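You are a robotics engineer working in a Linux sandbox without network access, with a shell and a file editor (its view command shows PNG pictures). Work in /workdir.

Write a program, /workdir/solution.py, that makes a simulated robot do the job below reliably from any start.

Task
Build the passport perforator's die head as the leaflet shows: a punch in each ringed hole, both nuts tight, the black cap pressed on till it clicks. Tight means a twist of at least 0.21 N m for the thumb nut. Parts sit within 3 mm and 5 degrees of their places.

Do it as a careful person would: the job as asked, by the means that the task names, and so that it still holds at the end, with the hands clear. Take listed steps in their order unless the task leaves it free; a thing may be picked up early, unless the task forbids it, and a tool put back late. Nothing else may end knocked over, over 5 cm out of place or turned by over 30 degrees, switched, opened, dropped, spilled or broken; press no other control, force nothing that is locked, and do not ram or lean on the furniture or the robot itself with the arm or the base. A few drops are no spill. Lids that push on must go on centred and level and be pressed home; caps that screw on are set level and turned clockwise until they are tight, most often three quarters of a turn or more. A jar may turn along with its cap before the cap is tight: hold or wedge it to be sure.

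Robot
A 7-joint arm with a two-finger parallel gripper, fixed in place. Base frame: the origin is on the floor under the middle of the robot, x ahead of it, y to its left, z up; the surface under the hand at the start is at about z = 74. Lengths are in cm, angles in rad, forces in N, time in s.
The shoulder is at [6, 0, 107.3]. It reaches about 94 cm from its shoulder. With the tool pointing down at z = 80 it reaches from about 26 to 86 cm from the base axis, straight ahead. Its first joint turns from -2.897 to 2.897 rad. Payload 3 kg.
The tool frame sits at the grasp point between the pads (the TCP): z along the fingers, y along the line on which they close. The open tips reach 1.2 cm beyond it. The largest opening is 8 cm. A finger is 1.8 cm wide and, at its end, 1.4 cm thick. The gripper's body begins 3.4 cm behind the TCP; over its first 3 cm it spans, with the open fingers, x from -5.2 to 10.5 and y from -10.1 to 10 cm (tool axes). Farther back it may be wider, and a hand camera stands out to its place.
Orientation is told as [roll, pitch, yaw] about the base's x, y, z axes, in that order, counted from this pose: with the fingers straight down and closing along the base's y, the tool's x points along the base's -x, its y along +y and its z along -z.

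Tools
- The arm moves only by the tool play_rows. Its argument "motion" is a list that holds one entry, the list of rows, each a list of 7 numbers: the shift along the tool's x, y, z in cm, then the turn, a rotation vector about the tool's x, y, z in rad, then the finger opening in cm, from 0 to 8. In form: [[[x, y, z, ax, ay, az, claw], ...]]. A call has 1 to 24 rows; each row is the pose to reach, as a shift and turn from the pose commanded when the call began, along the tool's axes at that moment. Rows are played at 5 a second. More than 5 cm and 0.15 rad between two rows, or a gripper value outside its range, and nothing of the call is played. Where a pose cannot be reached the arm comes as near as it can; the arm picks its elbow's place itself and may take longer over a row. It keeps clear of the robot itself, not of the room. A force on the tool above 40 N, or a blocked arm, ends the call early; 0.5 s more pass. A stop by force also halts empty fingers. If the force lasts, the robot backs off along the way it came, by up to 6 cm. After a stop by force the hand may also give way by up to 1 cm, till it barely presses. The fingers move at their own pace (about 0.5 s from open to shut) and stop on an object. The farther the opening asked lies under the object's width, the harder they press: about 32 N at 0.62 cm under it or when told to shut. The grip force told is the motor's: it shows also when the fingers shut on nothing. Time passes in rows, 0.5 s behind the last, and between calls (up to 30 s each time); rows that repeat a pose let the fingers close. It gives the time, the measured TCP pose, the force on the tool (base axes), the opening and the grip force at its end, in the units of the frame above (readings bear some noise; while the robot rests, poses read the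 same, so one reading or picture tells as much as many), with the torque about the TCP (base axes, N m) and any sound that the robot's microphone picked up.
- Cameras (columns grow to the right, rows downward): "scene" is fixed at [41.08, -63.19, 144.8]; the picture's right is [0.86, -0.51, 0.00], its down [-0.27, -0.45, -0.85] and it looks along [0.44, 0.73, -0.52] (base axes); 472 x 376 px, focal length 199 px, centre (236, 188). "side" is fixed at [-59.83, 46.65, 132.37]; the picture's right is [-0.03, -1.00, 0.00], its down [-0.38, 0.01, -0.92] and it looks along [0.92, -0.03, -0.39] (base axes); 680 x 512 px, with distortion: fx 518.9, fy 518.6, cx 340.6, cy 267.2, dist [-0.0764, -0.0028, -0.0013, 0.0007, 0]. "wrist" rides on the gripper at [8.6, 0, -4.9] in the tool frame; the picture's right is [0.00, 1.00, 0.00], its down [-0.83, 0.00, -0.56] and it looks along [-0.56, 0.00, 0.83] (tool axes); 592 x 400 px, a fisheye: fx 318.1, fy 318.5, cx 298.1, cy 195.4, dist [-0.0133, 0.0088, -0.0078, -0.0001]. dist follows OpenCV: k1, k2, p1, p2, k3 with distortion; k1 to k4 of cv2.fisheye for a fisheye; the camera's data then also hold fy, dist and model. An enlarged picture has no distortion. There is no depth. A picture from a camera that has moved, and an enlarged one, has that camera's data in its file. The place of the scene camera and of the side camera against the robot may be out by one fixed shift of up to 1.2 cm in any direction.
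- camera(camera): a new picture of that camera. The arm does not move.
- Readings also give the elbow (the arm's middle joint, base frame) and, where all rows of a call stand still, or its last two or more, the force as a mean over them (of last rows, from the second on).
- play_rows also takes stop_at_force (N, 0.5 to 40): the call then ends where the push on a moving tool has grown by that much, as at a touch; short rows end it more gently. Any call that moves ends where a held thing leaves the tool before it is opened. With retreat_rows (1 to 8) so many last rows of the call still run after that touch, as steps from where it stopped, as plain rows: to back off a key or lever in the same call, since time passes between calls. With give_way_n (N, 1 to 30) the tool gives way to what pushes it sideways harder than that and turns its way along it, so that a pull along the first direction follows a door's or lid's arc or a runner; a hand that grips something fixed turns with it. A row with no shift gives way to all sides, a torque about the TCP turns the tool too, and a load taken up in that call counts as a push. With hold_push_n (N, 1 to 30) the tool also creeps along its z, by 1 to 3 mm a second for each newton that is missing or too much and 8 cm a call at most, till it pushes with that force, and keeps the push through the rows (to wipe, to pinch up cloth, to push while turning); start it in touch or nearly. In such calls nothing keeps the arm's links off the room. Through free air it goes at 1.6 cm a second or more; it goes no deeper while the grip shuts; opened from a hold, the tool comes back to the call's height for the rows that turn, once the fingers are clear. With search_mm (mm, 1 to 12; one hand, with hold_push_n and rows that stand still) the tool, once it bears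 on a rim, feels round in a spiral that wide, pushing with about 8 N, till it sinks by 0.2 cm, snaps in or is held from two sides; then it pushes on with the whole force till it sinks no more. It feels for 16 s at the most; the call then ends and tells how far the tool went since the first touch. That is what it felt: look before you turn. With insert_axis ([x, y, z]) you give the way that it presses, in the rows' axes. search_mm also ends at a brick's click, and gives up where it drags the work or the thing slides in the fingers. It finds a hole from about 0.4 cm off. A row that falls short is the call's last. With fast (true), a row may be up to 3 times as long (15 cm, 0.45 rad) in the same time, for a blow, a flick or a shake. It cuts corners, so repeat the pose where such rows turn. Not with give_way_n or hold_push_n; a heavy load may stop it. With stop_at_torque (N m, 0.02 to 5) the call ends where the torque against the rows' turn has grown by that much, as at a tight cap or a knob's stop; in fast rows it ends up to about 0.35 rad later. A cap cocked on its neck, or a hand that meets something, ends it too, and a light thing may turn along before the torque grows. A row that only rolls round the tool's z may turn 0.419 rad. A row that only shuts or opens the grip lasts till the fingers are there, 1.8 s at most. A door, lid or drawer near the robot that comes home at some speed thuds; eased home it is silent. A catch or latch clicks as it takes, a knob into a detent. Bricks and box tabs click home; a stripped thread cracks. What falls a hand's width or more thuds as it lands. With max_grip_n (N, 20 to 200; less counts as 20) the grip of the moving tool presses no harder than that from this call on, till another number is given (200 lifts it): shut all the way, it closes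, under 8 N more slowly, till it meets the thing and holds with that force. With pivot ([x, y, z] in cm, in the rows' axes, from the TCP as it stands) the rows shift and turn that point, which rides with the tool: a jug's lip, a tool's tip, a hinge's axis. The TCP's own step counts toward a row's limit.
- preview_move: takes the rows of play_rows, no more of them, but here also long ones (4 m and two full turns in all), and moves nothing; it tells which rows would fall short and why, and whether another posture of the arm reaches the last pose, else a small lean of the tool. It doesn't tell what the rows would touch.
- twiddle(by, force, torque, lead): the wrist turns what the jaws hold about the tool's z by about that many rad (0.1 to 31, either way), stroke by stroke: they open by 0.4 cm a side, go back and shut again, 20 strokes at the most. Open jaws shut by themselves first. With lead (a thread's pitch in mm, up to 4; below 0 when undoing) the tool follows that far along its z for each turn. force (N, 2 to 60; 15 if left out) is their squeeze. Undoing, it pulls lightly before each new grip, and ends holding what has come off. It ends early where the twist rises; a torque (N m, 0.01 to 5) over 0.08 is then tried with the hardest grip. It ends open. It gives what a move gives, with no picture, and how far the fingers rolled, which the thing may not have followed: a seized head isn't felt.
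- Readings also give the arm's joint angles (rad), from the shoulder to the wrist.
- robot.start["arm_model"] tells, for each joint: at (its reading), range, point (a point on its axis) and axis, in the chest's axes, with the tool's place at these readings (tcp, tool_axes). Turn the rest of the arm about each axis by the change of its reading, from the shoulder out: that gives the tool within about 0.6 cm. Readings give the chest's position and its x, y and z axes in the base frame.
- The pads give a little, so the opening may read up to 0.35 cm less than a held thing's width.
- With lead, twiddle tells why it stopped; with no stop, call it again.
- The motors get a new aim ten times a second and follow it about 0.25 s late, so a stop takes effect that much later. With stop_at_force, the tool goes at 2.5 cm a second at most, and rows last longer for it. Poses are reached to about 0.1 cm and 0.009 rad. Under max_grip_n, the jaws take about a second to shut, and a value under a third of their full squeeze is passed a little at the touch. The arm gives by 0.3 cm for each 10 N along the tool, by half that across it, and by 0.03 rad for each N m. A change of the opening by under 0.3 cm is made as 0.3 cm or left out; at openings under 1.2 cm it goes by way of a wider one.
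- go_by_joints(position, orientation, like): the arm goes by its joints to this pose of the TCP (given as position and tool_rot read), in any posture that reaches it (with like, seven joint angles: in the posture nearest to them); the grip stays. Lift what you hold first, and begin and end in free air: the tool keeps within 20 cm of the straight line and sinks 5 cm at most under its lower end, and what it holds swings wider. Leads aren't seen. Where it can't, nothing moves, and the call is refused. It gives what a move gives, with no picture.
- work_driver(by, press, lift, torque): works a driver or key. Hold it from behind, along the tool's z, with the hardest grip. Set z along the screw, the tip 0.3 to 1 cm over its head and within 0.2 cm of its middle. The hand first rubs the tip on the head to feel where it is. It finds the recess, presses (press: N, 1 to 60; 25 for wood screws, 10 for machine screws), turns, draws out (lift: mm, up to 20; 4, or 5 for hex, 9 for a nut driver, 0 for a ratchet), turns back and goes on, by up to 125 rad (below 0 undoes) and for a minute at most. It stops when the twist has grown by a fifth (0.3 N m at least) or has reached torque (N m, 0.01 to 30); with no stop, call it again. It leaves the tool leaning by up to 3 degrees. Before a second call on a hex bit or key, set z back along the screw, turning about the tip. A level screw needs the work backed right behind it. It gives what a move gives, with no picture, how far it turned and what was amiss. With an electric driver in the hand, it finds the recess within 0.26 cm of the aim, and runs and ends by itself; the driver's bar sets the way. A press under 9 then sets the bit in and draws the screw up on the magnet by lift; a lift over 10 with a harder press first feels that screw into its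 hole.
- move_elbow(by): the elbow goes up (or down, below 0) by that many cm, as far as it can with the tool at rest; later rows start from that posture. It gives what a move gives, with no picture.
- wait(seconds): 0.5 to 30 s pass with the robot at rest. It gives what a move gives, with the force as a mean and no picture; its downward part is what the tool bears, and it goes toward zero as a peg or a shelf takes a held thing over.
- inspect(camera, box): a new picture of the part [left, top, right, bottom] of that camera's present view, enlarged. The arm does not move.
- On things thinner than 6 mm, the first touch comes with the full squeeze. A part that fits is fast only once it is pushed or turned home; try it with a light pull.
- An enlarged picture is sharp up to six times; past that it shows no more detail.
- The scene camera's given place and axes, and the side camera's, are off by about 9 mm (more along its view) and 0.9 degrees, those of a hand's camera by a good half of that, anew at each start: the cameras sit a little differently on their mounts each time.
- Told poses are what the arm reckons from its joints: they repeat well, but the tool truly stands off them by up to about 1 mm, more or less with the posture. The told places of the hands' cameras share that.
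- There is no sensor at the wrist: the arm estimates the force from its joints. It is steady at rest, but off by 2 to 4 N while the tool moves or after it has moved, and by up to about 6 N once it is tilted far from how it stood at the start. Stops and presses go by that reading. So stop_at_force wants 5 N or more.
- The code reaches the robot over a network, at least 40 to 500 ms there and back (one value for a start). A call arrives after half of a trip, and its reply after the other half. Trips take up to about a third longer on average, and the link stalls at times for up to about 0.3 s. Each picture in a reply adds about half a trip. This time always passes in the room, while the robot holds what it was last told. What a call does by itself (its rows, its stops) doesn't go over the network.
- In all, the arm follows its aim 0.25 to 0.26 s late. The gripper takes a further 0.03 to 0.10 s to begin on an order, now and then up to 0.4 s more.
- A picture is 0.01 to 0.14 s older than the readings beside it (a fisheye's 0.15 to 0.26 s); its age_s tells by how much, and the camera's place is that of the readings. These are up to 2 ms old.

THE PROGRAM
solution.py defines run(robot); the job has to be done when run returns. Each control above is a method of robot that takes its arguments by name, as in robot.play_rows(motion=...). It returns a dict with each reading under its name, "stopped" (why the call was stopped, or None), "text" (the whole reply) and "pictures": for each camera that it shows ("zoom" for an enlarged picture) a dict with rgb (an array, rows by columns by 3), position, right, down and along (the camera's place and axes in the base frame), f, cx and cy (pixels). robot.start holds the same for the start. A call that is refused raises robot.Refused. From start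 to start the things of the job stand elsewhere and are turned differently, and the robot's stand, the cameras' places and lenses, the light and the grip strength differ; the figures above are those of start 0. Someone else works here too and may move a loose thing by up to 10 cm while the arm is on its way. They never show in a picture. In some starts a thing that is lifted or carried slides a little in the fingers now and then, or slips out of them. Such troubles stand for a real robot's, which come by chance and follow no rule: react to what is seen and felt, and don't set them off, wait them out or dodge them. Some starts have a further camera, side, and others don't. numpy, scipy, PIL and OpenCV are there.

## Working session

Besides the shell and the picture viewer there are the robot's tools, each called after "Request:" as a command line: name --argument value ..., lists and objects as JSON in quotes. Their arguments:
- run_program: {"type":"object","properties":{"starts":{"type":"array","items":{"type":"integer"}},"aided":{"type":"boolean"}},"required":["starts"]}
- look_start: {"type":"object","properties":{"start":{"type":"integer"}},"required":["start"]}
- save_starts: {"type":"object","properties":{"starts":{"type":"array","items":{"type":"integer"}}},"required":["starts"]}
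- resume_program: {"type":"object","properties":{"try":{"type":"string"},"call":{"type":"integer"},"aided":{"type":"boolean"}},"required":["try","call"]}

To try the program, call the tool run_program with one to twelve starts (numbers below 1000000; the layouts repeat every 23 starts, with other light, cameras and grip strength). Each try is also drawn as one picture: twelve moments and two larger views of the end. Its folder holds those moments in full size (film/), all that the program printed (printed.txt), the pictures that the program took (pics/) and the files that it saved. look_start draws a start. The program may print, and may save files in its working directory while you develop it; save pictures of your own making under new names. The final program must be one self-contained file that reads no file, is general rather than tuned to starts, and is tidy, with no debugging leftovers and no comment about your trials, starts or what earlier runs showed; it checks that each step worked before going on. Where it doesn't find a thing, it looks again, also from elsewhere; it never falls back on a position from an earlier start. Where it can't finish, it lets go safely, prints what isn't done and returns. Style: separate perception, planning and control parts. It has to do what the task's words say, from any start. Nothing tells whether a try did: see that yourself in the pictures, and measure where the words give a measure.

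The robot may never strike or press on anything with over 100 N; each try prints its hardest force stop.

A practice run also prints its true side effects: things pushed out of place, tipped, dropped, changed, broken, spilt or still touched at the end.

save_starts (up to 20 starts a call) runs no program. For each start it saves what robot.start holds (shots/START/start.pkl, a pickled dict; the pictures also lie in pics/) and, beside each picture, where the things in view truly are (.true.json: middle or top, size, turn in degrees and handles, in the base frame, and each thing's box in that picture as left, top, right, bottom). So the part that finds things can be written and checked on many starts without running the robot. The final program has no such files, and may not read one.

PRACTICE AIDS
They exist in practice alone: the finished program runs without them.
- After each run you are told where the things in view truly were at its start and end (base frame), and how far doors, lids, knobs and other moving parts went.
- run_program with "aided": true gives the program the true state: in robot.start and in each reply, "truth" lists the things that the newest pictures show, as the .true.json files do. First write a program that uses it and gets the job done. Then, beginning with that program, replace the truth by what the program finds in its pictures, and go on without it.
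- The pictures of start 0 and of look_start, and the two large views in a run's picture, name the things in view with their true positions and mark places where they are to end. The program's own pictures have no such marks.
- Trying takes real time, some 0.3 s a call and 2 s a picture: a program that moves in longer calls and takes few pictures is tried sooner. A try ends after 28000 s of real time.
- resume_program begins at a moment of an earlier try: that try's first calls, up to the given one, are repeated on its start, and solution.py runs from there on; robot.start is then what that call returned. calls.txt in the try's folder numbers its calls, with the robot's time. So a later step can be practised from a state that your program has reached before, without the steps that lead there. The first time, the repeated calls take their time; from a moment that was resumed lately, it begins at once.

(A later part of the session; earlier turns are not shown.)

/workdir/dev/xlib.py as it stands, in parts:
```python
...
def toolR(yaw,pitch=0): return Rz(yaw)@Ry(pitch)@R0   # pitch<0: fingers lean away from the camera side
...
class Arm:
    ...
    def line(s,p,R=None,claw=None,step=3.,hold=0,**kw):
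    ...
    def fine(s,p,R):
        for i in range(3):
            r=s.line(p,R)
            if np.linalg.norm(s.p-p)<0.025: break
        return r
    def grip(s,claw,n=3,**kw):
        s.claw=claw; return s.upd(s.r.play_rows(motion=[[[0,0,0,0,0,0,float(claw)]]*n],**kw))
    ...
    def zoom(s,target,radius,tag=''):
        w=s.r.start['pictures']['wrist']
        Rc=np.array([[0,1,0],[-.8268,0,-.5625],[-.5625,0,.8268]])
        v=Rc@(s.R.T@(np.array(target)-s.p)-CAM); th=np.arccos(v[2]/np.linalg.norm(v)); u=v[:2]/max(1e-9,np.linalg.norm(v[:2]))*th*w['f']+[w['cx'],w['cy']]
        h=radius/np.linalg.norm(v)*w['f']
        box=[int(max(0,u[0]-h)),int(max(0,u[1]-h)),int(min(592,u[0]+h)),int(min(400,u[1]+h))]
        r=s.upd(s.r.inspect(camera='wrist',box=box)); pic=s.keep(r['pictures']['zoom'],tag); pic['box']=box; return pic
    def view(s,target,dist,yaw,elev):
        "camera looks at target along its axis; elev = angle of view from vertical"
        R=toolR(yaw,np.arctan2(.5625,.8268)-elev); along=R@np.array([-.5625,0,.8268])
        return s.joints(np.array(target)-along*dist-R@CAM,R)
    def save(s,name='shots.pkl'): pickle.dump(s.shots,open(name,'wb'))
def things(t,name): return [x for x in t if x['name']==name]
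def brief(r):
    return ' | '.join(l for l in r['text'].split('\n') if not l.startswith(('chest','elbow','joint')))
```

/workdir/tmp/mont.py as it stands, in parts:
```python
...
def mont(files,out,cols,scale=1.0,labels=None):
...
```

```bash
cd /workdir; df -h . | tail -1; cat > dev/m0.py <<'E'
"dev-only: bundle fit with free dimensions"
import sys; sys.path.insert(0,'/workdir/dev')
from xlib import *
from scipy.ndimage import gaussian_filter1d
np.set_printoptions(precision=4,suppress=True,linewidth=200)
class Pose:
    def __init__(s,R=None,p=None): s.R=np.eye(3) if R is None else np.asarray(R,float); s.p=np.zeros(3) if p is None else np.asarray(p,float)
    def __matmul__(s,o): return Pose(s.R@o.R,s.R@o.p+s.p)
    def inv(s): return Pose(s.R.T,-s.R.T@s.p)
    def __call__(s,P): return np.asarray(P)@s.R.T+s.p
def step(v): return Pose(Rot.from_rotvec(v[3:6]).as_matrix(),v[:3])
NOM=Pose(np.array([[0,1,0],[-.8269,0,-.5624],[-.5624,0,.8269]]).T,[8.6,0,-4.82]); NOM.R=Rot.from_matrix(NOM.R).as_matrix()
class View:
    def __init__(s,pic,usetool=False,lin=1):
        s.pic=pic; s.f=pic['f']; s.c=np.array([pic['cx'],pic['cy']])
        s.told=Pose(Rot.from_matrix(np.array([pic['right'],pic['down'],pic['along']]).T).as_matrix(),pic['position'])
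        if usetool: s.told=Pose(pic['R'],pic['p'])@NOM
        s.img=cv2.GaussianBlur((pic['rgb'].astype(np.float32)/255)**lin,(0,0),0.7)
    def proj(s,Pc): return Pc[:,:2]/Pc[:,2:]*s.f+s.c
def circle(r,z,x=0,y=0,n=32):
    a=np.arange(n)*2*np.pi/n; return np.c_[x+r*np.cos(a),y+r*np.sin(a),np.full(n,z)],np.c_[-np.sin(a),np.cos(a),np.zeros(n)]
def seg(a,b,n=20):
    a=np.array(a,float);b=np.array(b,float); t=(np.arange(n)+.5)/n; return a+t[:,None]*(b-a),np.tile((b-a)/np.linalg.norm(b-a),(n,1))
def rect(hx,hy,z):
    c=[(hx,hy,z),(-hx,hy,z),(-hx,-hy,z),(hx,-hy,z)]; return [seg(c[i],c[(i+1)%4],40 if i%2==0 else 16) for i in range(4)]
def sides(r,z0,z1,eye,x=0,y=0,n=16):
    d=eye[:2]-[x,y]; a=np.arctan2(d[1],d[0]); b=np.arccos(min(1,r/np.linalg.norm(d)))
    return [seg((x+r*np.cos(a+k*b),y+r*np.sin(a+k*b),z0),(x+r*np.cos(a+k*b),y+r*np.sin(a+k*b),z1),n) for k in(-1,1)]
def hidden(P,eye,cyls,boxes=(),tol=0.01):
    D=eye-P; out=np.zeros(len(P),bool)
    def slab(i,lo,hi):
        d=np.where(abs(D[:,i])<1e-9,1e-9,D[:,i]); a=(lo-P[:,i])/d; b=(hi-P[:,i])/d; return np.minimum(a,b),np.maximum(a,b)
    for x,y,r,z0,z1 in cyls:
        lo,hi=slab(2,z0+tol,z1-tol); q=P[:,:2]-[x,y]; A=(D[:,:2]**2).sum(1)+1e-12; B=(q*D[:,:2]).sum(1); dis=B*B-A*((q*q).sum(1)-(r-tol)**2); sq=np.sqrt(np.maximum(dis,0))
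        out|=(dis>0)&(np.maximum(np.maximum(lo,(-B-sq)/A),0)<np.minimum(hi,(-B+sq)/A))
    for l,h in boxes:
        S=[slab(i,l[i]+tol,h[i]-tol) for i in range(3)]; out|=np.maximum(np.max([a for a,b in S],0),0)<np.min([b for a,b in S],0)
    return out
def match(v,T,P,Tn,rng):
    Pc=T(P); u=v.proj(Pc); t=v.proj(T(P+0.01*Tn))-u; t/=np.linalg.norm(t,axis=1)[:,None]+1e-12; n=np.c_[-t[:,1],t[:,0]]
    L=max(3,rng*v.f/np.median(Pc[:,2])); s=np.arange(-np.ceil(L)-2,np.ceil(L)+2.1,.5)
    pr=0
    for k in(-1,0,1):
        X=(u+k*t-OFF)[:,None]+s[None,:,None]*n[:,None]; pr=pr+cv2.remap(v.img,X[...,0].astype('f4'),X[...,1].astype('f4'),cv2.INTER_CUBIC,borderMode=cv2.BORDER_REPLICATE)/3
    g=np.linalg.norm(gaussian_filter1d(pr,1.5,axis=1,order=1),axis=2)*2
    pk=(g[:,1:-1]>=g[:,:-2])&(g[:,1:-1]>g[:,2:]); sc=pk*np.sqrt(g[:,1:-1])*np.exp(-.5*(s[1:-1]/(L*.6))**2); i=sc.argmax(1)+1; r=np.arange(len(P))
    a,b,c=g[r,i-1],g[r,i],g[r,i+1]; d=s[i]+.25*(a-c)/np.minimum(a-2*b+c,-1e-9)
    ok=(sc.max(1)>0)&(b>0.008)&(u.min(1)>4)&(u.max(1)<588)
    return ok,n,u+d[:,None]*n
OFF=0.0
def bundle(items,x0,frames,rngs,verbose=True,prior=None):
    "items: (view index, model(x,eye)->(P,T,cyls,boxes), pose(x)); frames(x,i)->camera pose"
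    x=np.array(x0,float)
    for rng in rngs:
        C=[]
        for v,model,pose in items:
            T=frames(x,v).inv()@pose(x); eye=T.inv().p; P,Tn,cy,bx=model(x,eye); ok,n,tg=match(v,T,P,Tn,rng); ok&=~hidden(P,eye,cy,bx); C.append((ok,n[ok],tg[ok],eye))
        def res(x,split=False):
            o=[]
            for (v,model,pose),(ok,n,tg,eye) in zip(items,C):
                T=frames(x,v).inv()@pose(x); o.append(((v.proj(T(model(x,eye)[0][ok]))-tg)*n).sum(1))
            return o if split else np.concatenate(o+[(x-x0)*0.01 if prior is None else (x-x0)/prior])
        sc=max(.3,rng*8)
        for it in range(3):
            r=res(x); J=np.array([(res(x+1e-5*e)-r)/1e-5 for e in np.eye(len(x))]).T; w=1/(1+(r/sc)**2); w[-len(x):]=1
            x=x-np.linalg.solve(J.T@(J*w[:,None]),J.T@(w*r))
    if verbose: print('median px',[round(float(np.median(abs(o))),2) for o in res(x,True)])
    return x
def cat(L): return np.vstack([a for a,b in L]),np.vstack([b for a,b in L])
def draw(items,x,frames,out,cols=3,sc=1):
    sys.path.insert(0,'/workdir/tmp'); from mont import mont; from PIL import Image
    ims=[]
    for v,model,pose in items:
        T=frames(x,v).inv()@pose(x); eye=T.inv().p; P,Tn,cy,bx=model(x,eye); im=v.pic['rgb'].copy()
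        for u in v.proj(T(P[~hidden(P,eye,cy,bx)]))-OFF: cv2.circle(im,(int(u[0]*16),int(u[1]*16)),14,(0,255,255),-1,cv2.LINE_AA,4)
        ims.append(Image.fromarray(im))
    mont(ims,out,cols,sc)
E
cat > tmp/t2.py <<'E'
import sys; sys.path.insert(0,'/workdir/dev')
import m0; from m0 import *
S=pickle.load(open('runs/005_start0/shots.pkl','rb'))
# first: free per-view pose with fixed plate size, dims free
def holder(d,eye):
    px,py,rh,ri,ro,pp,rp=d; L=rect(8.3,2.8,0)
    for i in range(-2,3):
        for j in(-1,0,1):
            L.append(circle(rh,0,i*px,j*py,16))
            if (i+j)%2: L+= [circle(ri,0,i*px,j*py,20),circle(ro,0,i*px,j*py,24)]
    L+=[circle(rp,0,k*pp,0,24) for k in(-1,1)]
    return *cat(L),[],[]
d0=[2.1,1.8,.34,.47,.75,6.8,.46]
corn={0:[(195,68),(353,53),(400,483),(265,512)],1:[(73,319),(90,173),(537,271),(488,397)]}
V=[View(S[i]) for i in range(5)]
ok,rv,tv=cv2.solvePnP(np.array([(-8.3,-2.8,0),(8.3,-2.8,0),(8.3,2.8,0),(-8.3,2.8,0)],float),np.array([corn[0][k] for k in(0,3,2,1)],float),np.array([[V[0].f,0,V[0].c[0]],[0,V[0].f,V[0].c[1]],[0,0,1]]),None,flags=cv2.SOLVEPNP_IPPE)
H=V[0].told@Pose(cv2.Rodrigues(rv)[0],tv.ravel()); print(H.p,H.R)
x=bundle([(V[0],lambda x,e:holder(x[6:],e),lambda x:H@step(x))],[0]*6+d0,lambda x,v:v.told,[.2,.1,.1,.05,.05]); print(x)
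H=H@step(x); d=x[6:]
P=[]
for v in V:
    best=None
    for dx in(-.4,0,.4):
      for dy in(-.4,0,.4):
        H0=H@step(np.array([dx,dy,0,0,0,0])); y=bundle([(v,lambda x,e:holder(d,e),lambda x:H0@step(x))],[0]*6,lambda x,v:v.told,[.3,.2,.1,.05],False)
        T=v.told.inv()@H0@step(y); PP,Tn,_,_=holder(d,None); ok,n,tg=match(v,T,PP,Tn,.05); sc=(ok&(np.linalg.norm(v.proj(T(PP))-tg,axis=1)<.7)).mean()
        if best is None or sc>best[0]: best=(sc,H0@step(y))
    H0=best[1]; y=bundle([(v,lambda x,e:holder(x[6:],e),lambda x:H0@step(x))],[0]*6+list(d),lambda x,v:v.told,[.05,.05]); P.append(H0@step(y)); print(best[0],P[-1].p,y[6:])
pickle.dump(P,open('tmp/P.pkl','wb'))
for ut in(False,True):
  for off in(0,.5):
    W=[View(S[i],ut) for i in range(5)]; obs=[v.told.inv()@p for v,p in zip(V,P)]
    def res(x):
        o=[]
        for w,ob in zip(W,obs):
            E=(H@step(x[:6])).inv()@w.told@step(x[6:])@ob; o+=[E.p,Rot.from_matrix(E.R).as_rotvec()*10]
        return np.concatenate(o)
    r=least_squares(res,np.zeros(12))
  print(ut,(H@step(r.x)).p,r.x[6:]); print(r.fun.reshape(-1,6))
E
python3 tmp/t2.py
```

```text
/dev/vda        252G  1.6G   80G   2% /
[17.8865 58.0555 76.0141] [[ 0.0714 -0.9795 -0.1884]
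 [ 0.9963  0.0792 -0.0341]
 [ 0.0483 -0.1853  0.9815]]
median px [0.07]
[ 0.0557 -0.0291  0.1557 -0.019   0.0369  0.005   2.1003  1.7989  0.3229  0.4625  0.7531  6.9973  0.4427]
median px [0.08]
0.9481382978723404 [17.8897 58.1033 76.1749] [2.1003 1.7988 0.3229 0.4624 0.7531 6.9973 0.4427]
median px [0.08]
0.9973404255319149 [17.7739 58.5346 76.0258] [2.0995 1.7981 0.3229 0.461  0.7567 6.9934 0.4407]
median px [0.18]
0.5518617021276596 [18.4146 57.9405 76.063 ] [2.0999 1.7938 0.3198 0.4674 0.7485 6.9958 0.4392]
median px [1.63]
0.17819148936170212 [18.4144 58.4231 76.1069] [2.1003 1.797  0.3222 0.4984 0.6882 6.9921 0.4206]
median px [0.18]
0.9827127659574468 [17.8562 57.957  75.925 ] [2.0966 1.7978 0.3193 0.4673 0.7481 6.9962 0.4431]
False [18.147  58.3437 75.7866] [-0.0193  0.3958  0.4218  0.0096 -0.0077 -0.0015]
[[-0.0352  0.0058  0.0117  0.0058  0.0107 -0.0203]
 [ 0.0617 -0.027  -0.0166 -0.022   0.0134  0.0015]
 [-0.0257 -0.0625  0.0106  0.022   0.0018 -0.0084]
 [-0.0018  0.0792 -0.0153 -0.0143 -0.0295  0.0285]
 [ 0.001   0.0044  0.0095  0.0085  0.0036 -0.0014]]
True [18.1432 58.3757 75.8731] [-0.0593  0.451   0.3554  0.0096 -0.0059 -0.0045]
[[-0.0231 -0.0211  0.04    0.0051  0.0028  0.0108]
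 [ 0.0589 -0.0221 -0.0116 -0.0219  0.0124 -0.0274]
 [-0.0435 -0.0267 -0.0031  0.0321  0.0063 -0.0114]
 [ 0.0078  0.0732 -0.0209 -0.0239 -0.0321  0.0444]
 [-0.0001 -0.0032 -0.0044  0.0085  0.0105 -0.0164]]
```

```bash
cd /workdir; cat > tmp/t3.py <<'E'
import sys; sys.path.insert(0,'/workdir/dev')
import m0; from m0 import *
S=pickle.load(open('runs/005_start0/shots.pkl','rb'))
def holder(d,eye,rings=True):
    px,py,rh,ri,ro,pp,rp=d; L=rect(8.3,2.8,0)
    for i in range(-2,3):
        for j in(-1,0,1):
            L.append(circle(rh,0,i*px,j*py,16))
            if (i+j)%2 and rings: L+= [circle(ri,0,i*px,j*py,20),circle(ro,0,i*px,j*py,24)]
    L+=[circle(rp,0,k*pp,0,24) for k in(-1,1)]
    return *cat(L),[],[]
d=[2.1,1.8,.323,.462,.754,7.0,.443]
V=[View(S[i]) for i in range(10)]
P0=pickle.load(open('tmp/P.pkl','rb'))[0]
M=step(np.array([-0.02,0.4,0.42,0.0096,-0.0077,-0.0015]))
H=V[0].told@M@V[0].told.inv()@P0
D=Pose(Rz(np.radians(-66)),[33.6,30.8,74.6])
obs=[]
for k,v in enumerate(V):
    best=None; G=H if k<5 else D; G=(v.told@M).inv()@G; G=v.told@G
    mod=lambda x,e:holder(d,e,k<5)
    for dx in(-.2,0,.2):
      for dy in(-.2,0,.2):
        H0=G@step(np.array([dx,dy,0,0,0,0])); y=bundle([(v,mod,lambda x:H0@step(x))],[0]*6,lambda x,v:v.told,[.2,.1,.05],False)
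        T=v.told.inv()@H0@step(y); PP,Tn,_,_=mod(0,0); ok,n,tg=match(v,T,PP,Tn,.05); sc=(ok&(np.linalg.norm(v.proj(T(PP))-tg,axis=1)<.7)).mean()
        if best is None or sc>best[0]: best=(sc,H0@step(y))
    H0=best[1]; y=bundle([(v,lambda x,e:holder(x[6:],e,k<5),lambda x:H0@step(x))],[0]*6+list(d),lambda x,v:v.told,[.05,.05],False); obs.append(v.told.inv()@H0); print(round(best[0],2),y[6:])
for ut in(False,True):
    W=[View(S[i],ut) for i in range(10)]
    def res(x):
        o=[]
        for k,(w,ob) in enumerate(zip(W,obs)):
            A=H@step(x[:6]) if k<5 else D@step(x[12:]); B=w.told@step(x[6:12])@ob; o+=[B.p-A.p,Rot.from_matrix(B.R@A.R.T).as_rotvec()*10]
        return np.concatenate(o)
    r=least_squares(res,np.zeros(18))
    print(ut,(H@step(r.x)).p,(D@step(r.x[12:])).p,r.x[12:],r.x[6:12]); print(r.fun.reshape(-1,6))
E
python3 tmp/t3.py
```

```text
0.95 [2.1003 1.7989 0.323  0.4625 0.7531 6.9974 0.4427]
1.0 [2.0995 1.7981 0.3229 0.4609 0.7567 6.9934 0.4407]
1.0 [2.0998 1.7933 0.3199 0.4674 0.7486 6.9959 0.4389]
1.0 [2.0992 1.7972 0.3248 0.4621 0.7546 6.9917 0.4402]
0.98 [2.0966 1.7978 0.3193 0.4673 0.7481 6.9961 0.4431]
0.92 [2.0996 1.8022 0.342  0.462  0.754  6.9983 0.4514]
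0.96 [2.102  1.7986 0.331  0.462  0.754  6.9999 0.4451]
0.98 [2.1025 1.8006 0.3305 0.462  0.754  7.0077 0.451 ]
0.78 [2.1    1.8018 0.3409 0.462  0.754  6.9966 0.453 ]
1.0 [2.1025 1.7981 0.3249 0.462  0.754  7.0078 0.4372]
False [18.2161 58.348  75.8592] [33.5937 30.8034 74.4652] [-0.0057 -0.0043 -0.1348 -0.0008  0.0003 -0.0067] [-0.1433  0.4942  0.3756  0.0114 -0.0053 -0.0036]
[[-0.0029 -0.0071 -0.0068 -0.0136  0.0168 -0.0132]
 [ 0.0009 -0.0092 -0.0178 -0.0037  0.0007  0.0144]
 [ 0.0159  0.0246  0.0325 -0.0075 -0.0232  0.0026]
 [-0.0073 -0.0004 -0.0065  0.0453 -0.0058 -0.0168]
 [-0.0066 -0.0079 -0.0014 -0.0205  0.0115  0.0129]
 [-0.0015  0.0129 -0.0105  0.0464 -0.04    0.0136]
 [-0.0102 -0.0103  0.0008  0.0124 -0.0089  0.0028]
 [-0.0066  0.0001  0.0267 -0.0152 -0.0226 -0.0156]
 [ 0.0217 -0.017  -0.0169 -0.0327  0.0646  0.0096]
 [-0.0034  0.0143 -0.0001 -0.0109  0.0068 -0.0104]]
True [18.207  58.3796 75.9756] [33.587  30.8321 74.5836] [-0.0346  0.0012 -0.0164 -0.0012  0.0009 -0.0063] [-0.154   0.566   0.2842  0.0113 -0.0043 -0.0054]
[[ 0.0154  0.0194  0.0247 -0.0137  0.0099  0.0195]
 [-0.0007 -0.0008 -0.0129  0.0028 -0.001  -0.0141]
 [-0.0184  0.0016  0.0126 -0.0111 -0.0125 -0.0018]
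 [ 0.0064 -0.0054 -0.0111  0.0451 -0.012  -0.0007]
 [-0.0027 -0.0149 -0.0133 -0.0231  0.0156 -0.0029]
 [-0.0005 -0.0113 -0.0081  0.0517 -0.0312  0.0128]
 [-0.0167 -0.0001  0.0103  0.012  -0.0115  0.0011]
 [-0.0075 -0.0018 -0.0157 -0.0225 -0.0266 -0.0097]
 [ 0.01   -0.0002  0.01   -0.0299  0.0679  0.0008]
 [ 0.0147  0.0134  0.0035 -0.0113  0.0015 -0.005 ]]
```

```bash
cd /workdir; cat > tmp/t4.py <<'E'
import sys; sys.path.insert(0,'/workdir/dev')
import m0; from m0 import *
S=pickle.load(open('runs/005_start0/shots.pkl','rb'))
M=step(np.array([-0.1433,0.4942,0.3756,0.0114,-0.0053,-0.0036]))
def go(idx,model,pose0,d0,out,rngs=(.25,.15,.1,.05,.03,.03),pp=(1,1,1e-4,1e-5,1e-5,1e-5)):
    V=[View(S[i]) for i in idx]; nd=len(d0)
    fr=lambda x,v: v.told@M@step(np.r_[x[6+nd+2*V.index(v):][:2],0,0,0,0])
    items=[(v,lambda x,e:model(x[6:6+nd],e),lambda x:pose0@step(x)) for v in V]
    x=np.r_[np.zeros(6),d0,np.zeros(2*len(V))]
    x=bundle(items,x,fr,rngs,prior=np.r_[pp,np.full(nd,.1),np.full(2*len(V),.002)])
    print(out,(pose0@step(x)).p,x[3:6],'dims',x[6:6+nd]); draw(items,x,fr,f'tmp/{out}.png',4,0.8); return items,x,fr
def punch(d,e):
    rs,rh,z1,z2,rt,zc=d
    return *cat([circle(rs,0),circle(rh,z1),circle(rh,z2-zc),circle(rt,z2)]+sides(rs,0,z1,e)+sides(rh,z1,z2,e)),[(0,0,rs,0,z1),(0,0,rh,z1,z2-zc)],[]
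Z=73.88
go(range(21,25),punch,Pose(None,[49.4,25.3,Z]),[.28,.64,2.6,3.8,.59,.05],'punch',pp=(1,1,1,1e-5,1e-5,1e-5))
def spring(d,e):
    r,ri,h=d
    return *cat([circle(r,0),circle(r,h),circle(ri,h)]+sides(r,0,h,e)),[(0,0,r,0,h)],[]
go(range(25,29),spring,Pose(None,[28.5,50.4,Z]),[1,.45,2.5],'spring',pp=(1,1,1,1e-5,1e-5,1e-5))
def nut(d,e):
    r,ri,h,h0=d
    return *cat([circle(r,h0,n=50),circle(r,h,n=50),circle(ri,h)]+sides(r,h0,h,e)),[(0,0,r,h0,h)],[]
go(range(29,33),nut,Pose(None,[59.2,23.8,Z]),[1.36,.4,1.5,.45],'nut')
def cap(d,e):
    r,h=d
    return *cat([circle(r,0),circle(r,h)]+sides(r,0,h,e)),[(0,0,r,0,h)],[]
v=View(S[33]); T=v.told@M; ray=T.R@np.r_[(np.array([288,402])-v.c)/v.f,1]; c=T.p+ray*(Z+1.6-T.p[2])/ray[2]; print(c)
go(range(33,37),cap,Pose(None,[c[0],c[1],Z]),[1.38,1.6],'cap',pp=(1,1,1,1e-5,1e-5,1e-5))
def shoe(d,e):
    hx,hy,t,pp,r,h,rt,zc,zt=d; L=rect(hx,hy,t)+rect(hx,hy,0)
    for k in(-1,1): L+=[circle(r,t,k*pp),circle(r,h-zc,k*pp),circle(rt,h,k*pp),circle(r,zt,k*pp)]+sides(r,t,h-zc,e,k*pp,n=30)
    return *cat(L),[(k*pp,0,r,t,h-zc) for k in(-1,1)],[((-hx,-hy,0),(hx,hy,t))]
go([10,11,14,17,18,12,13,15,16,19,20],shoe,Pose(Rz(np.radians(136)),[41.6,42.2,Z]),[9,4,1.6,7,.4,9,.3,.1,7.2],'shoe',pp=(1,1,1,1e-5,1e-5,1))
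from PIL import Image
ims=[Image.open(f'tmp/{n}.png') for n in('punch','spring','nut','cap')]
Image.fromarray(np.vstack([np.array(i)[70:420] for i in ims])).save('tmp/a.png')
E
python3 tmp/t4.py
```

```text
median px [0.82, 0.8, 0.66, 0.71]
punch [49.3904 25.2533 74.1073] [ 0. -0. -0.] dims [0.2979 0.6313 2.586  3.6097 0.5813 0.0397]
median px [0.94, 0.17, 0.24, 1.69]
spring [28.4989 50.3475 73.8874] [-0.  0.  0.] dims [0.9956 0.4475 2.4997]
median px [0.93, 1.19, 1.46, 1.18]
nut [59.189  23.8396 73.88  ] [-0.  0. -0.] dims [1.4152 0.4251 1.5086 0.5052]
[60.8545 44.5613 75.48  ]
median px [3.0, 1.33, 0.17, 0.26]
cap [60.8262 44.6023 73.8739] [-0.  0.  0.] dims [1.3922 1.5941]
median px [0.66, 0.46, 0.64, 0.85, 0.51, 0.73, 0.8, 0.82, 0.78, 0.79, 1.72]
shoe [41.5593 42.1891 73.8775] [ 0.      0.     -0.0093] dims [8.9247 3.9329 1.7791 6.9905 0.39   8.9796 0.3049 0.1525 7.3271]
```

View /workdir/tmp/a.png

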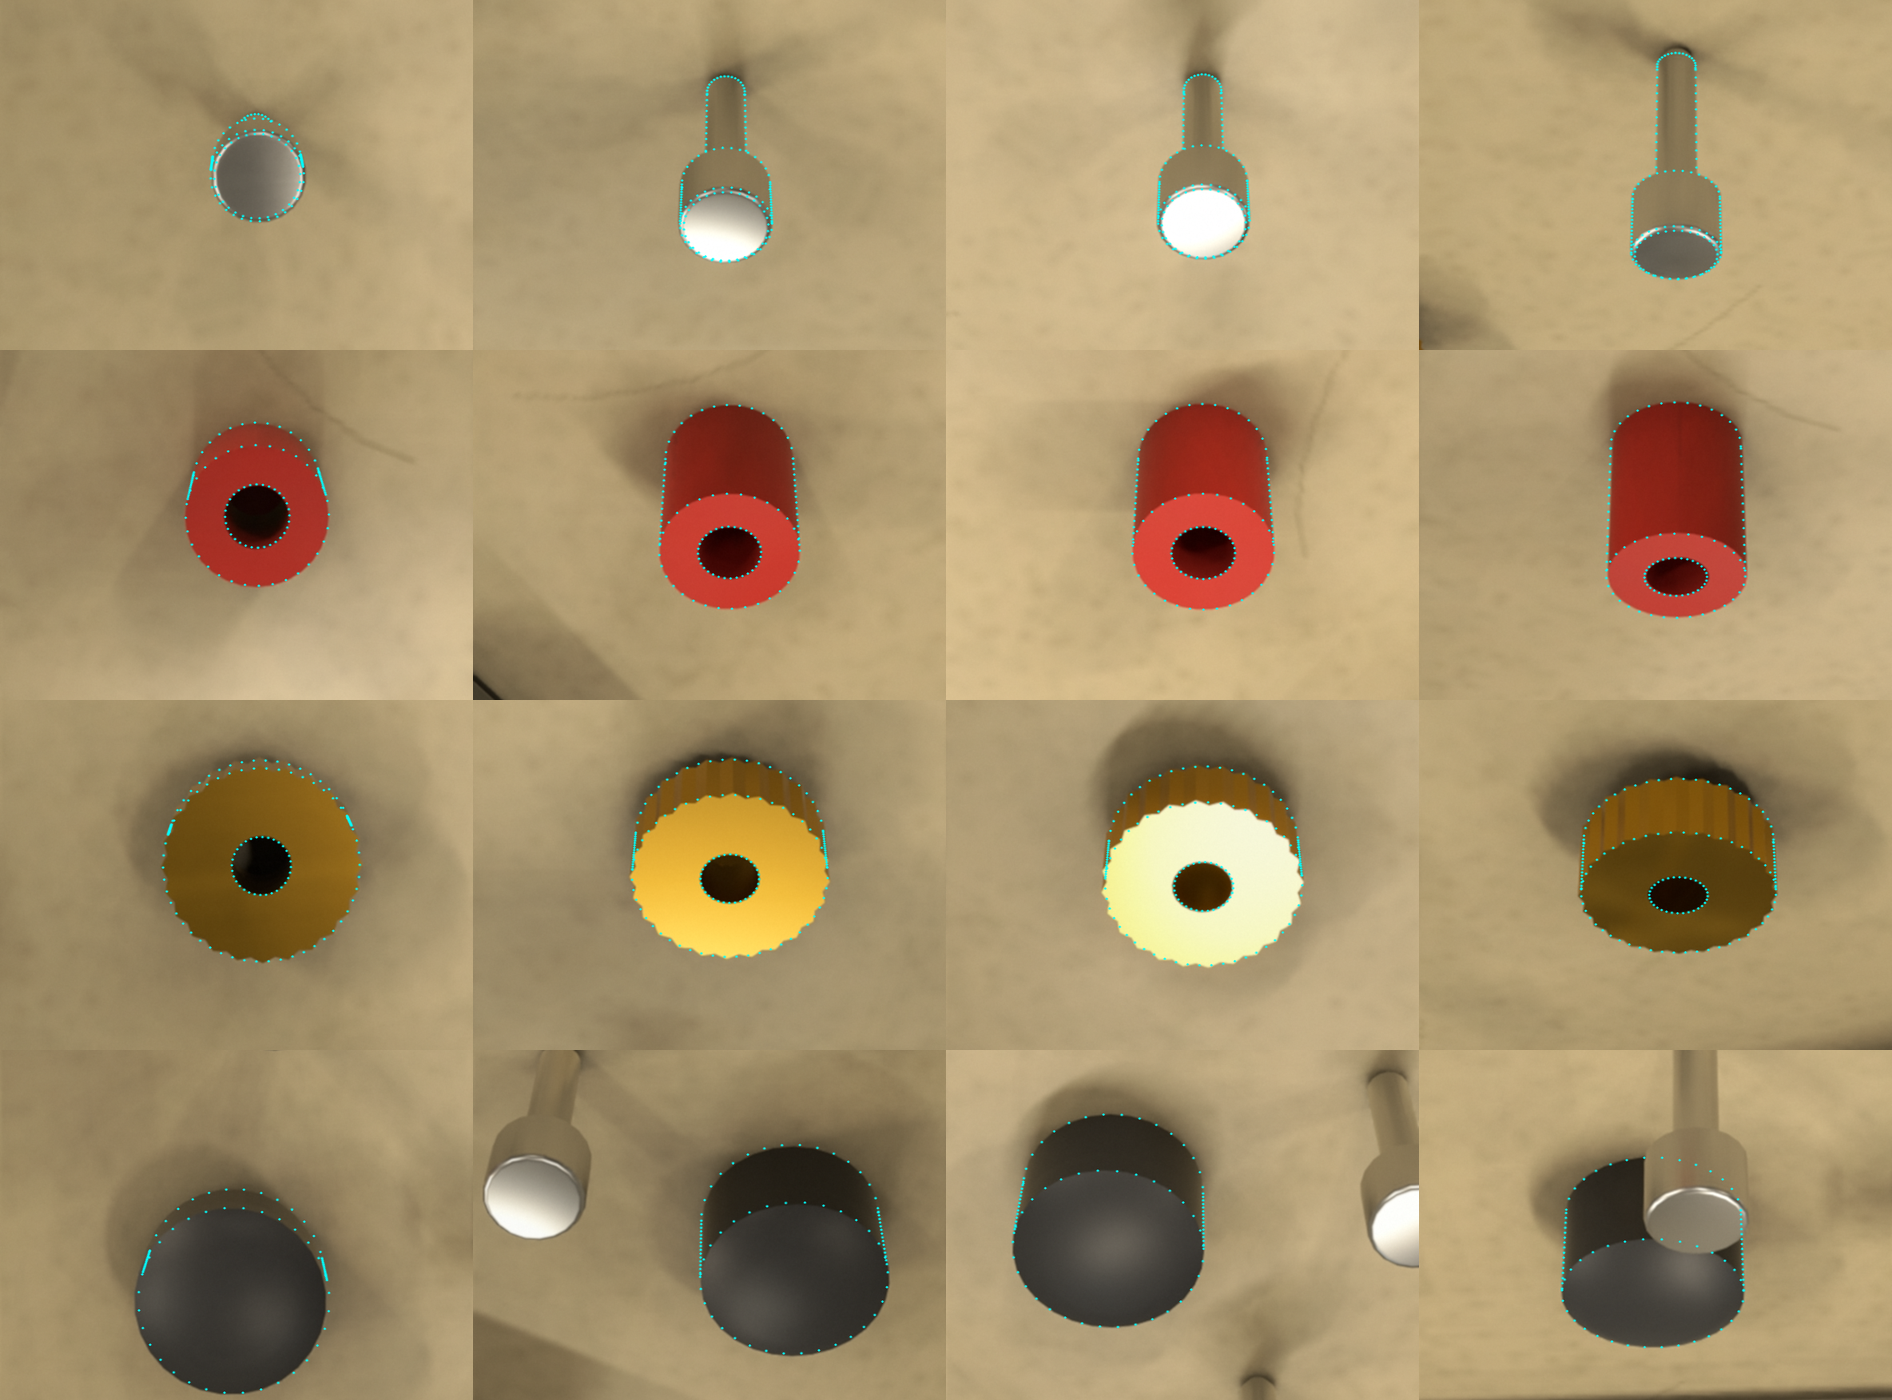

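View /workdir/tmp/shoe.png

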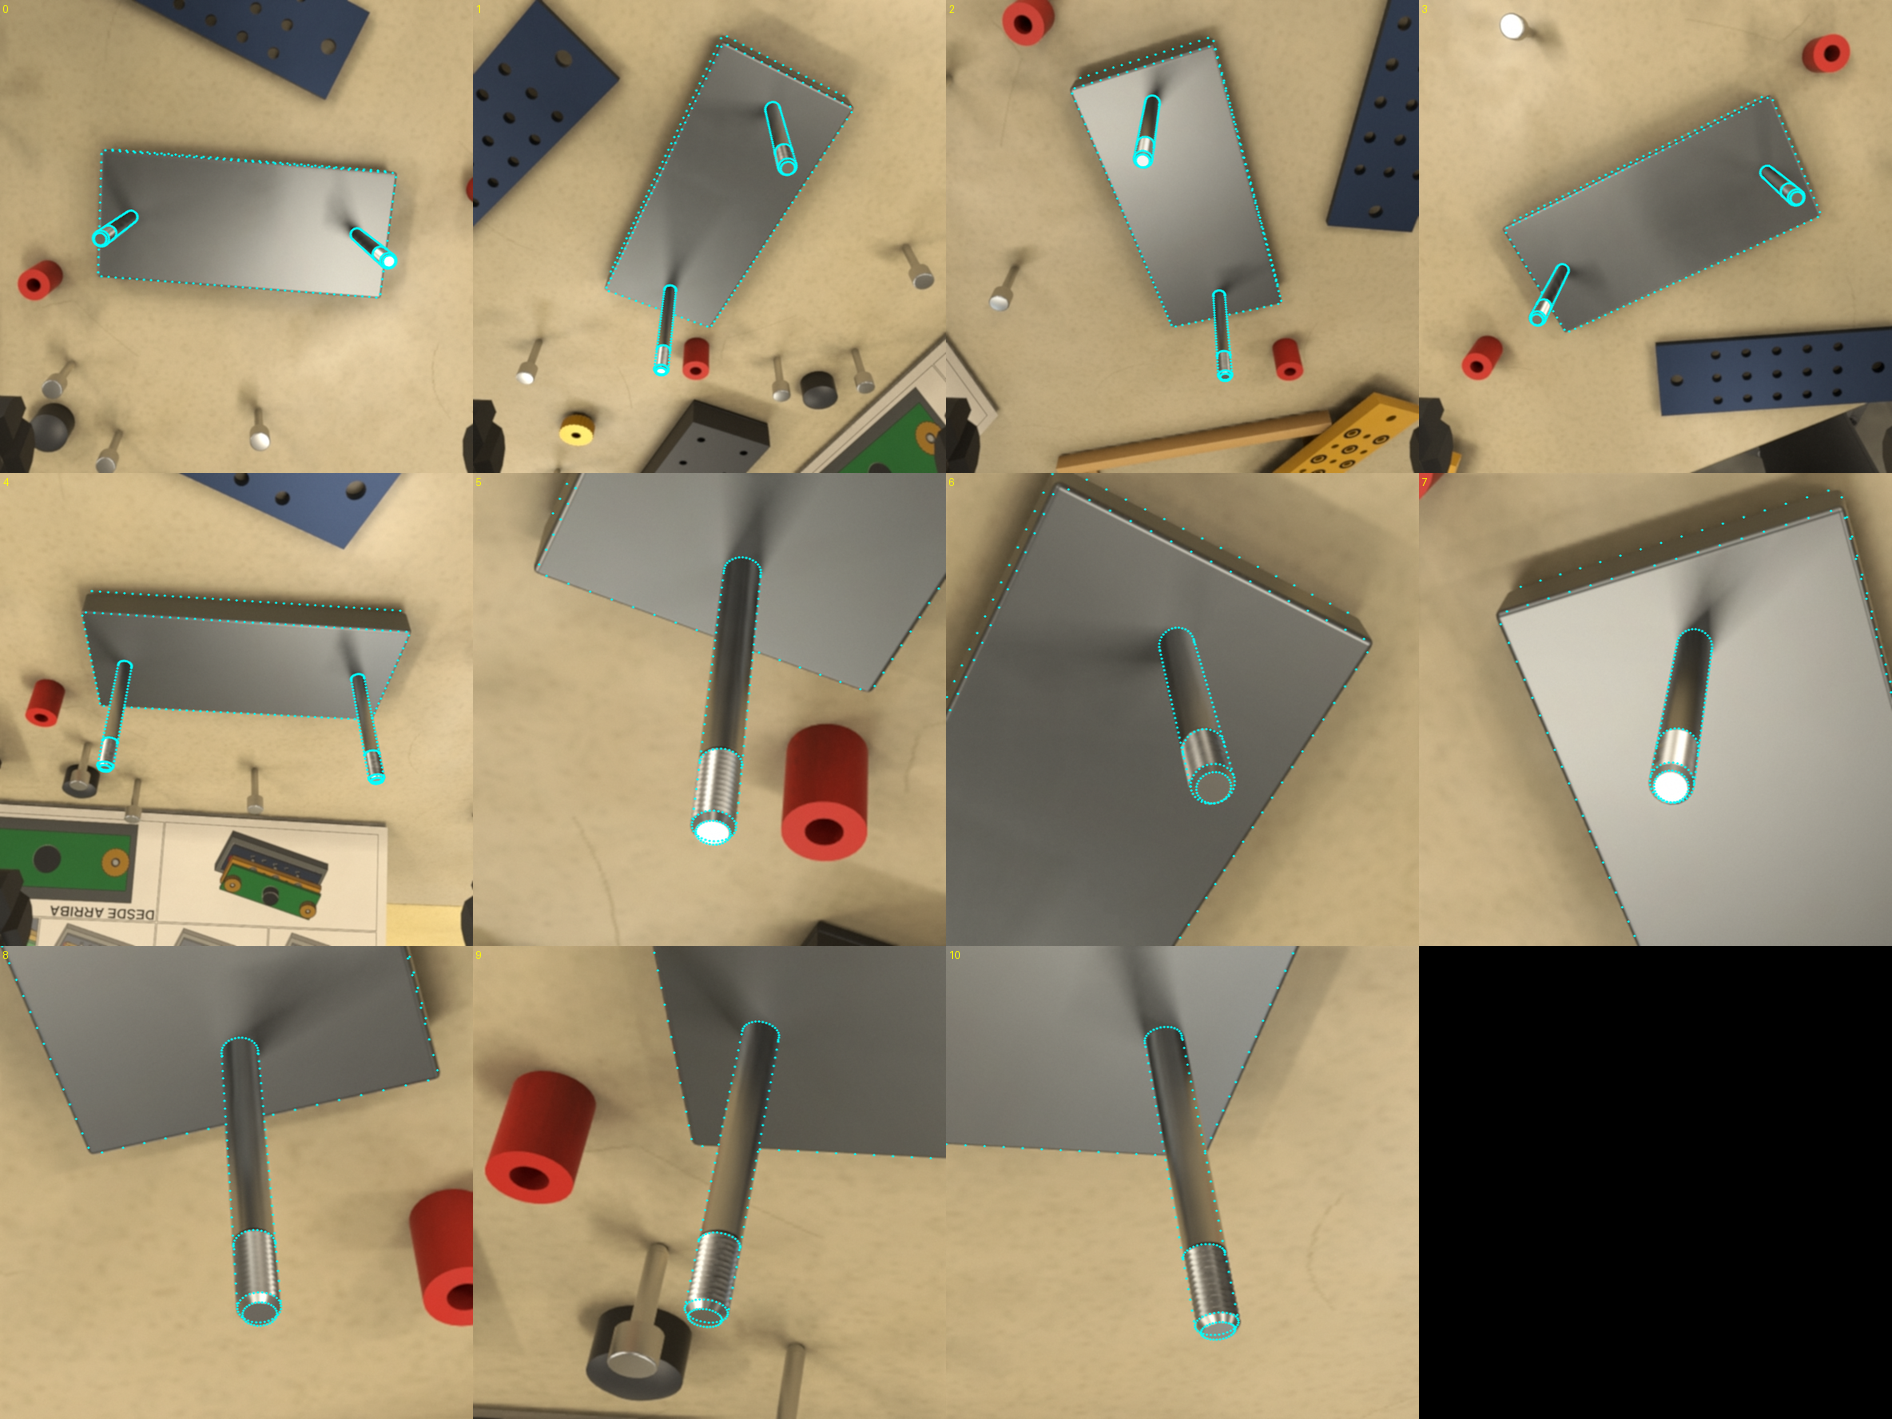

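```bash
cd /workdir
cat > dev/x1.py <<'E'
from m0 import *
M0=NOM@step(np.array([-0.154,0.566,0.2842,0.0113,-0.0043,-0.0054]))
def plate(t,grid,rings):
    L=rect(8.3,2.8,t)
    for i in range(-2,3):
        for j in(-1,0,1):
            if grid: L.append(circle(.325,t,i*2.1,j*1.8,16))
            if (i+j)%2 and rings: L+= [circle(.462,t,i*2.1,j*1.8,20),circle(.754,t,i*2.1,j*1.8,24)]
    L+=[circle(.445,t,k*7,0,24) for k in(-1,1)]
    P,T=cat(L); return lambda x,e:(P,T,[],[])
def punch(x,e): return *cat([circle(.3,.2),circle(.64,2.8),circle(.59,3.8)]+sides(.3,.2,2.8,e)+sides(.64,2.8,3.8,e)),[(0,0,.3,.2,2.8),(0,0,.64,2.8,3.8)],[]
def spring(x,e): return *cat([circle(1,0),circle(1,2.5),circle(.45,2.5)]+sides(1,0,2.5,e)),[(0,0,1,0,2.5)],[]
def nut(x,e): return *cat([circle(1.415,.5,n=50),circle(1.415,1.5,n=50),circle(.425,1.5)]+sides(1.415,.5,1.5,e)),[(0,0,1.415,.5,1.5)],[]
def cap(x,e): return *cat([circle(1.4,0),circle(1.4,1.6)]+sides(1.4,0,1.6,e)),[(0,0,1.4,0,1.6)],[]
def shoe(x,e):
    L=rect(8.95,3.95,1.8)
    for k in(-1,1): L+=[circle(.39,1.8,k*7),circle(.39,8.85,k*7),circle(.3,9,k*7),circle(.39,7.33,k*7)]+sides(.39,1.8,8.85,e,k*7,n=30)
    return *cat(L),[(k*7,0,.39,1.8,8.85) for k in(-1,1)],[]
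MOD={'die plate':plate(.6,1,0),'punch holder':plate(1,1,1),'backing plate':plate(.6,0,0),'die punch':punch,'urethane spring':spring,'thumb nut':nut,'cap':cap,'die shoe':shoe}
def fit(name,pose,pics,prior,rngs=(.25,.15,.1,.05,.03)):
    V=[View(p,True) for p in pics]
    x=bundle([(v,MOD[name],lambda x:pose@step(x)) for v in V],np.zeros(6),lambda x,v:Pose(v.pic['R'],v.pic['p'])@M0,rngs,prior=np.array(prior))
    return pose@step(x)
FLAT=(1,1,.005,1e-5,1e-5,1e-5); FREE=(1,)*6
def tp(a): return Pose(a.R,a.p)
def travel(a,T,z=91,claw=None):
    if a.p[2]<z-.5: a.line(np.r_[a.p[:2],z])
    if claw is not None: a.claw=claw
    a.line(np.r_[T.p[:2],max(z,T.p[2])],T.R,step=4.9); return a.line(T.p,T.R)
def up(T,h): return Pose(T.R,T.p+[0,0,h])
E
cat > solution.py <<'E'
import sys; sys.path.insert(0,'/workdir/dev')
from x1 import *
def run(robot):
    a=Arm(robot); T=a.truth
    def P(tag,r): print(tag,brief(r),r['stopped'],flush=True)
    try:
        S=Pose(Rz(np.radians(136)),[41.6,42.2,74]); pics=[]
        for yaw in(0.1,1.5): a.view(S([0,0,4]),30,yaw,.55); pics.append(a.zoom(S([0,0,4]),12,'shoe'))
        S=fit('die shoe',S,pics,(1,1,1,1e-5,1e-5,1)); print('shoe',S.p,S.R[:2,0])
        def do_plate(name,G,t,seat,yaw,flip):
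            Rg=G.R@toolR(yaw); g=Pose(Rg,G([0,0,1.2+.12]))
            travel(a,up(g,12),claw=7.2); G=fit(name,G,[a.zoom(G.p,10,name)],FREE); print(name,G.p)
            g=Pose(G.R@toolR(yaw),G([0,0,1.2+.12])); g.p=g.p+g.R[:,0]*1.0
            P('down',a.line(g.p,g.R,stop_at_force=10)); P('close',a.grip(0,4)); H=tp(a).inv()@G
            a.line(a.p+[0,0,12]); P('lifted',a.upd(robot.wait(seconds=1)))
            goal=S@Pose(Rz(flip),[0,0,9.6]); t0=goal@H.inv(); travel(a,t0,z=88); P('over',a.upd(robot.wait(seconds=1)))
            H2=tp(a).inv()@fit(name,tp(a)@H,[a.zoom(tp(a)@H@Pose(None,[0,0,0]).p if 0 else tp(a)([3.5,0,1]),5,'held')],FREE,(.15,.1,.05,.03)); print('in hand',H.p,H2.p,Rot.from_matrix(H.R.T@H2.R).as_rotvec())
            t0=goal@H2.inv(); a.fine(t0.p,t0.R)
            P('insert',a.line(t0.p-[0,0,9.6-seat-.15],step=.5,stop_at_force=8)); print('want z',t0.p[2]-(9.6-seat-.15))
            a.zoom(tp(a)([3,0,1]),5,'seated'); a.grip(7.0,4); a.line(a.p+[0,0,14]); a.zoom(S([0,0,3]),11,'after'); print(things(a.truth,name))
        def do_round(name,c,h,width,yaw,goal,depth,yaw2,**kw):
            G=Pose(None,[c[0],c[1],74]); g=Pose(toolR(yaw),G([0,0,h]))
            travel(a,up(g,5),claw=width+1.4); G=fit(name,G,[a.zoom(G([0,0,1.5]),3.5,name)],FLAT); print(name,G.p)
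            g=Pose(toolR(yaw),G([0,0,h])); a.line(g.p,g.R); a.fine(g.p,g.R); P('close',a.grip(0,4)); H=tp(a).inv()@G
            t0=Pose(toolR(yaw2),[0,0,0]); t0.p=goal+[0,0,.6]-t0.R@H.p; travel(a,t0,z=89)
            H2=tp(a).inv()@fit(name,tp(a)@H,[a.zoom(tp(a)(H([0,0,1.2])),3,'held')],(.02,.02,.005,.01,.01,1e-5),(.1,.05,.03)); print('in hand',H.p,H2.p,Rot.from_matrix(H.R.T@H2.R).as_rotvec())
            t0.p=goal+[0,0,.6]-t0.R@H2.p; a.fine(t0.p,t0.R)
            P('insert',a.line(t0.p-[0,0,.6+depth],step=.4,stop_at_force=7)); print('want z',t0.p[2]-.6-depth)
            a.zoom(tp(a)([0,0,1.5]),3,'seated')
        def release(w,name):
            a.grip(w,4); a.line(a.p+[0,0,9]); a.zoom(S([0,0,5]),10,'after'); print([t['centre'] for t in things(a.truth,name)])
        do_plate('die plate',Pose(Rz(np.radians(-66)),[33.6,30.8,74]),.6,1.8,np.pi,0)
        for c,k in(((28.5,50.4),1),((53.9,36.6),-1)):
            do_round('urethane spring',c,2.3,2,.8,S([7*k,0,9]),4.5,.8); release(3.2,'urethane spring')
        R=np.array([[0.0714,-0.9795,-0.1884],[0.9963,0.0792,-0.0341],[0.0483,-0.1853,0.9815]]); R=Rot.from_matrix(R).as_matrix()
        do_plate('punch holder',Pose(R,np.array([18.207,58.38,75.976])-R[:,2]),1,4.9,0,0)
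        for c,(i,j) in(((49.4,25.3),(0,1)),((46.3,18.9),(1,0))):
            Hd=fit('punch holder',S@Pose(None,[0,0,4.9]),[[s for s in a.shots if s['tag']=='after'][3]],FREE); print('holder rel',(S.inv()@Hd).p)
            do_round('die punch',c,4.1,1.3,.5,Hd([i*2.1,j*1.8,1]),2.7,.8); release(2.0,'die punch')
    finally: a.save()
E
```

```text
(no output)
```

Request:
run_program --starts '[0]' --aided true

```text
start 0: the program ran to its end; ended at 180 s after 124 calls; force stops 0; side effects: none; picture: runs/006_start0/film.png
truly, at the start (base frame, cm): die shoe middle [41.6, 42.2, 78.5], turned 136.0 degrees; die plate middle [33.6, 30.8, 74.3], turned -66.0 degrees; punch holder middle [18.3, 58.4, 75.5], turned 86.0 degrees; backing plate middle [25.2, 81.6, 75.9], turned -8.0 degrees; die punch middle [65.2, 18.5, 75.9], turned 161.0 degrees; die punch middle [49.4, 53.2, 75.9], turned -46.0 degrees; die punch middle [58.1, 48.2, 75.9], turned 131.0 degrees; die punch middle [69.1, 17.6, 75.9], turned 11.0 degrees; die punch middle [49.4, 25.3, 75.9], turned 96.0 degrees; die punch middle [46.3, 18.9, 75.9], turned 146.0 degrees; die punch middle [82.4, 34.1, 75.9], turned 5.0 degrees; die punch middle [57.0, 42.2, 75.9], turned -122.0 degrees; urethane spring middle [28.5, 50.4, 75.2], turned -178.0 degrees; urethane spring middle [53.9, 36.6, 75.2], turned 28.0 degrees; thumb nut middle [80.7, 28.9, 74.7], turned -3.0 degrees; thumb nut middle [59.2, 23.8, 74.7], turned 130.0 degrees
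truly, at the end (base frame, cm): die shoe middle [41.6, 42.2, 78.5], turned 136.0 degrees; die plate middle [41.6, 42.3, 76.1], turned 136.0 degrees; punch holder middle [41.6, 42.2, 79.4], turned 136.0 degrees; backing plate middle [25.2, 81.6, 75.9], turned -8.0 degrees; die punch middle [65.2, 18.5, 75.9], turned 161.0 degrees; die punch middle [49.4, 53.2, 75.9], turned -46.0 degrees; die punch middle [58.1, 48.2, 75.9], turned 131.0 degrees; die punch middle [69.1, 17.6, 75.9], turned 11.0 degrees; die punch middle [40.3, 40.9, 79.0], turned 112.0 degrees; die punch middle [40.2, 43.6, 79.0], turned 163.0 degrees; die punch middle [82.4, 34.1, 75.9], turned 5.0 degrees; die punch middle [57.0, 42.2, 75.9], turned -122.0 degrees; urethane spring middle [36.6, 47.1, 77.6], turned -180.0 degrees; urethane spring middle [46.5, 37.3, 77.6], turned 31.0 degrees; thumb nut middle [80.7, 28.9, 74.7], turned -3.0 degrees; thumb nut middle [59.2, 23.8, 74.7], turned 130.0 degrees
an force: [0.92, 0.04, -1.37] | wrist_torque: [-0.04, 0.08, -0.11] | finger_gap: 5.58 | finger_force: 31.5 None
median px [0.35]
in hand [-1.0824  0.0189  1.3363] [-1.0815 -0.0044  1.3657] [-0.0018  0.028  -0.0037]
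insert time: 119.2 | position: [42.26, 41.51, 84.19] | tool_rot: [0.0, -0.022, 2.367] | ft_force: [1.2, -0.1, -4.4] | wrist_torque: [0.05, 0.31, -0.12] | finger_gap: 5.58 | finger_force: 32.0 | stopped in row 4: the force on the tool changed by as much as was asked; the commanded pose now lies on the row's line, as far along as the tool got stopped in row 4: the force on the tool changed by as much as was asked; the commanded pose now lies on the row's line, as far along as the tool got
want z 80.36977639139225
[{'name': 'punch holder', 'centre': [41.6, 42.2, 79.4], 'size': [16.6, 5.6, 1.0], 'yaw': 136.0, 'tilt': 0, 'foot_top_z': [78.9, 79.9]}]
median px [0.12]
holder rel [-0.0717  0.0196  4.9499]
median px [0.41]
die punch [49.4134 25.3225 74.0006]
close time: 137.1 | position: [49.43, 25.34, 78.1] | tool_rot: [-0.002, 0.004, 0.505] | ft_force: [1.3, 0.0, -1.5] | mean force: [1.37, 0.02, -1.46] | wrist_torque: [0.01, 0.06, -0.22] | finger_gap: 1.17 | finger_force: 31.9 None
median px [0.88]
in hand [0.0066 0.0009 4.0995] [ 0.0068 -0.0477  4.099 ] [-0.0165 -0.0068  0.    ]
insert time: 147.8 | position: [40.32, 40.93, 81.32] | tool_rot: [0.0, 0.002, 0.794] | ft_force: [1.9, -0.5, 0.3] | wrist_torque: [0.02, 0.21, -0.02] | finger_gap: 1.17 | finger_force: 32.0 None
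want z 81.3345633047834
[[65.2, 18.5, 75.9], [49.4, 53.2, 75.9], [58.1, 48.2, 75.9], [69.1, 17.6, 75.9], [40.3, 40.9, 79.0], [46.3, 18.9, 75.9], [82.4, 34.1, 75.9], [57.0, 42.2, 75.9]]
median px [0.12]
holder rel [-0.0717  0.0196  4.9499]
median px [0.42]
die punch [46.2735 18.9769 74.0004]
close time: 163.0 | position: [46.33, 18.88, 78.08] | tool_rot: [0.005, 0.002, 0.504] | ft_force: [1.5, 0.1, 1.6] | mean force: [1.48, 0.09, 1.58] | wrist_torque: [0.06, 0.14, -0.06] | finger_gap: 1.2 | finger_force: 31.9 None
median px [0.97]
in hand [-0.0055  0.0917  4.0802] [-0.0149  0.0766  4.0792] [0.0088 0.0072 0.    ]
insert time: 175.5 | position: [40.12, 43.62, 81.28] | tool_rot: [0.002, -0.007, 0.808] | ft_force: [2.5, 0.2, 0.3] | wrist_torque: [-0.08, 0.23, 0.0] | finger_gap: 1.17 | finger_force: 31.6 None
want z 81.3007787258307
[[65.2, 18.5, 75.9], [49.4, 53.2, 75.9], [58.1, 48.2, 75.9], [69.1, 17.6, 75.9], [40.3, 40.9, 79.0], [40.2, 43.6, 79.0], [82.4, 34.1, 75.9], [57.0, 42.2, 75.9]]
```

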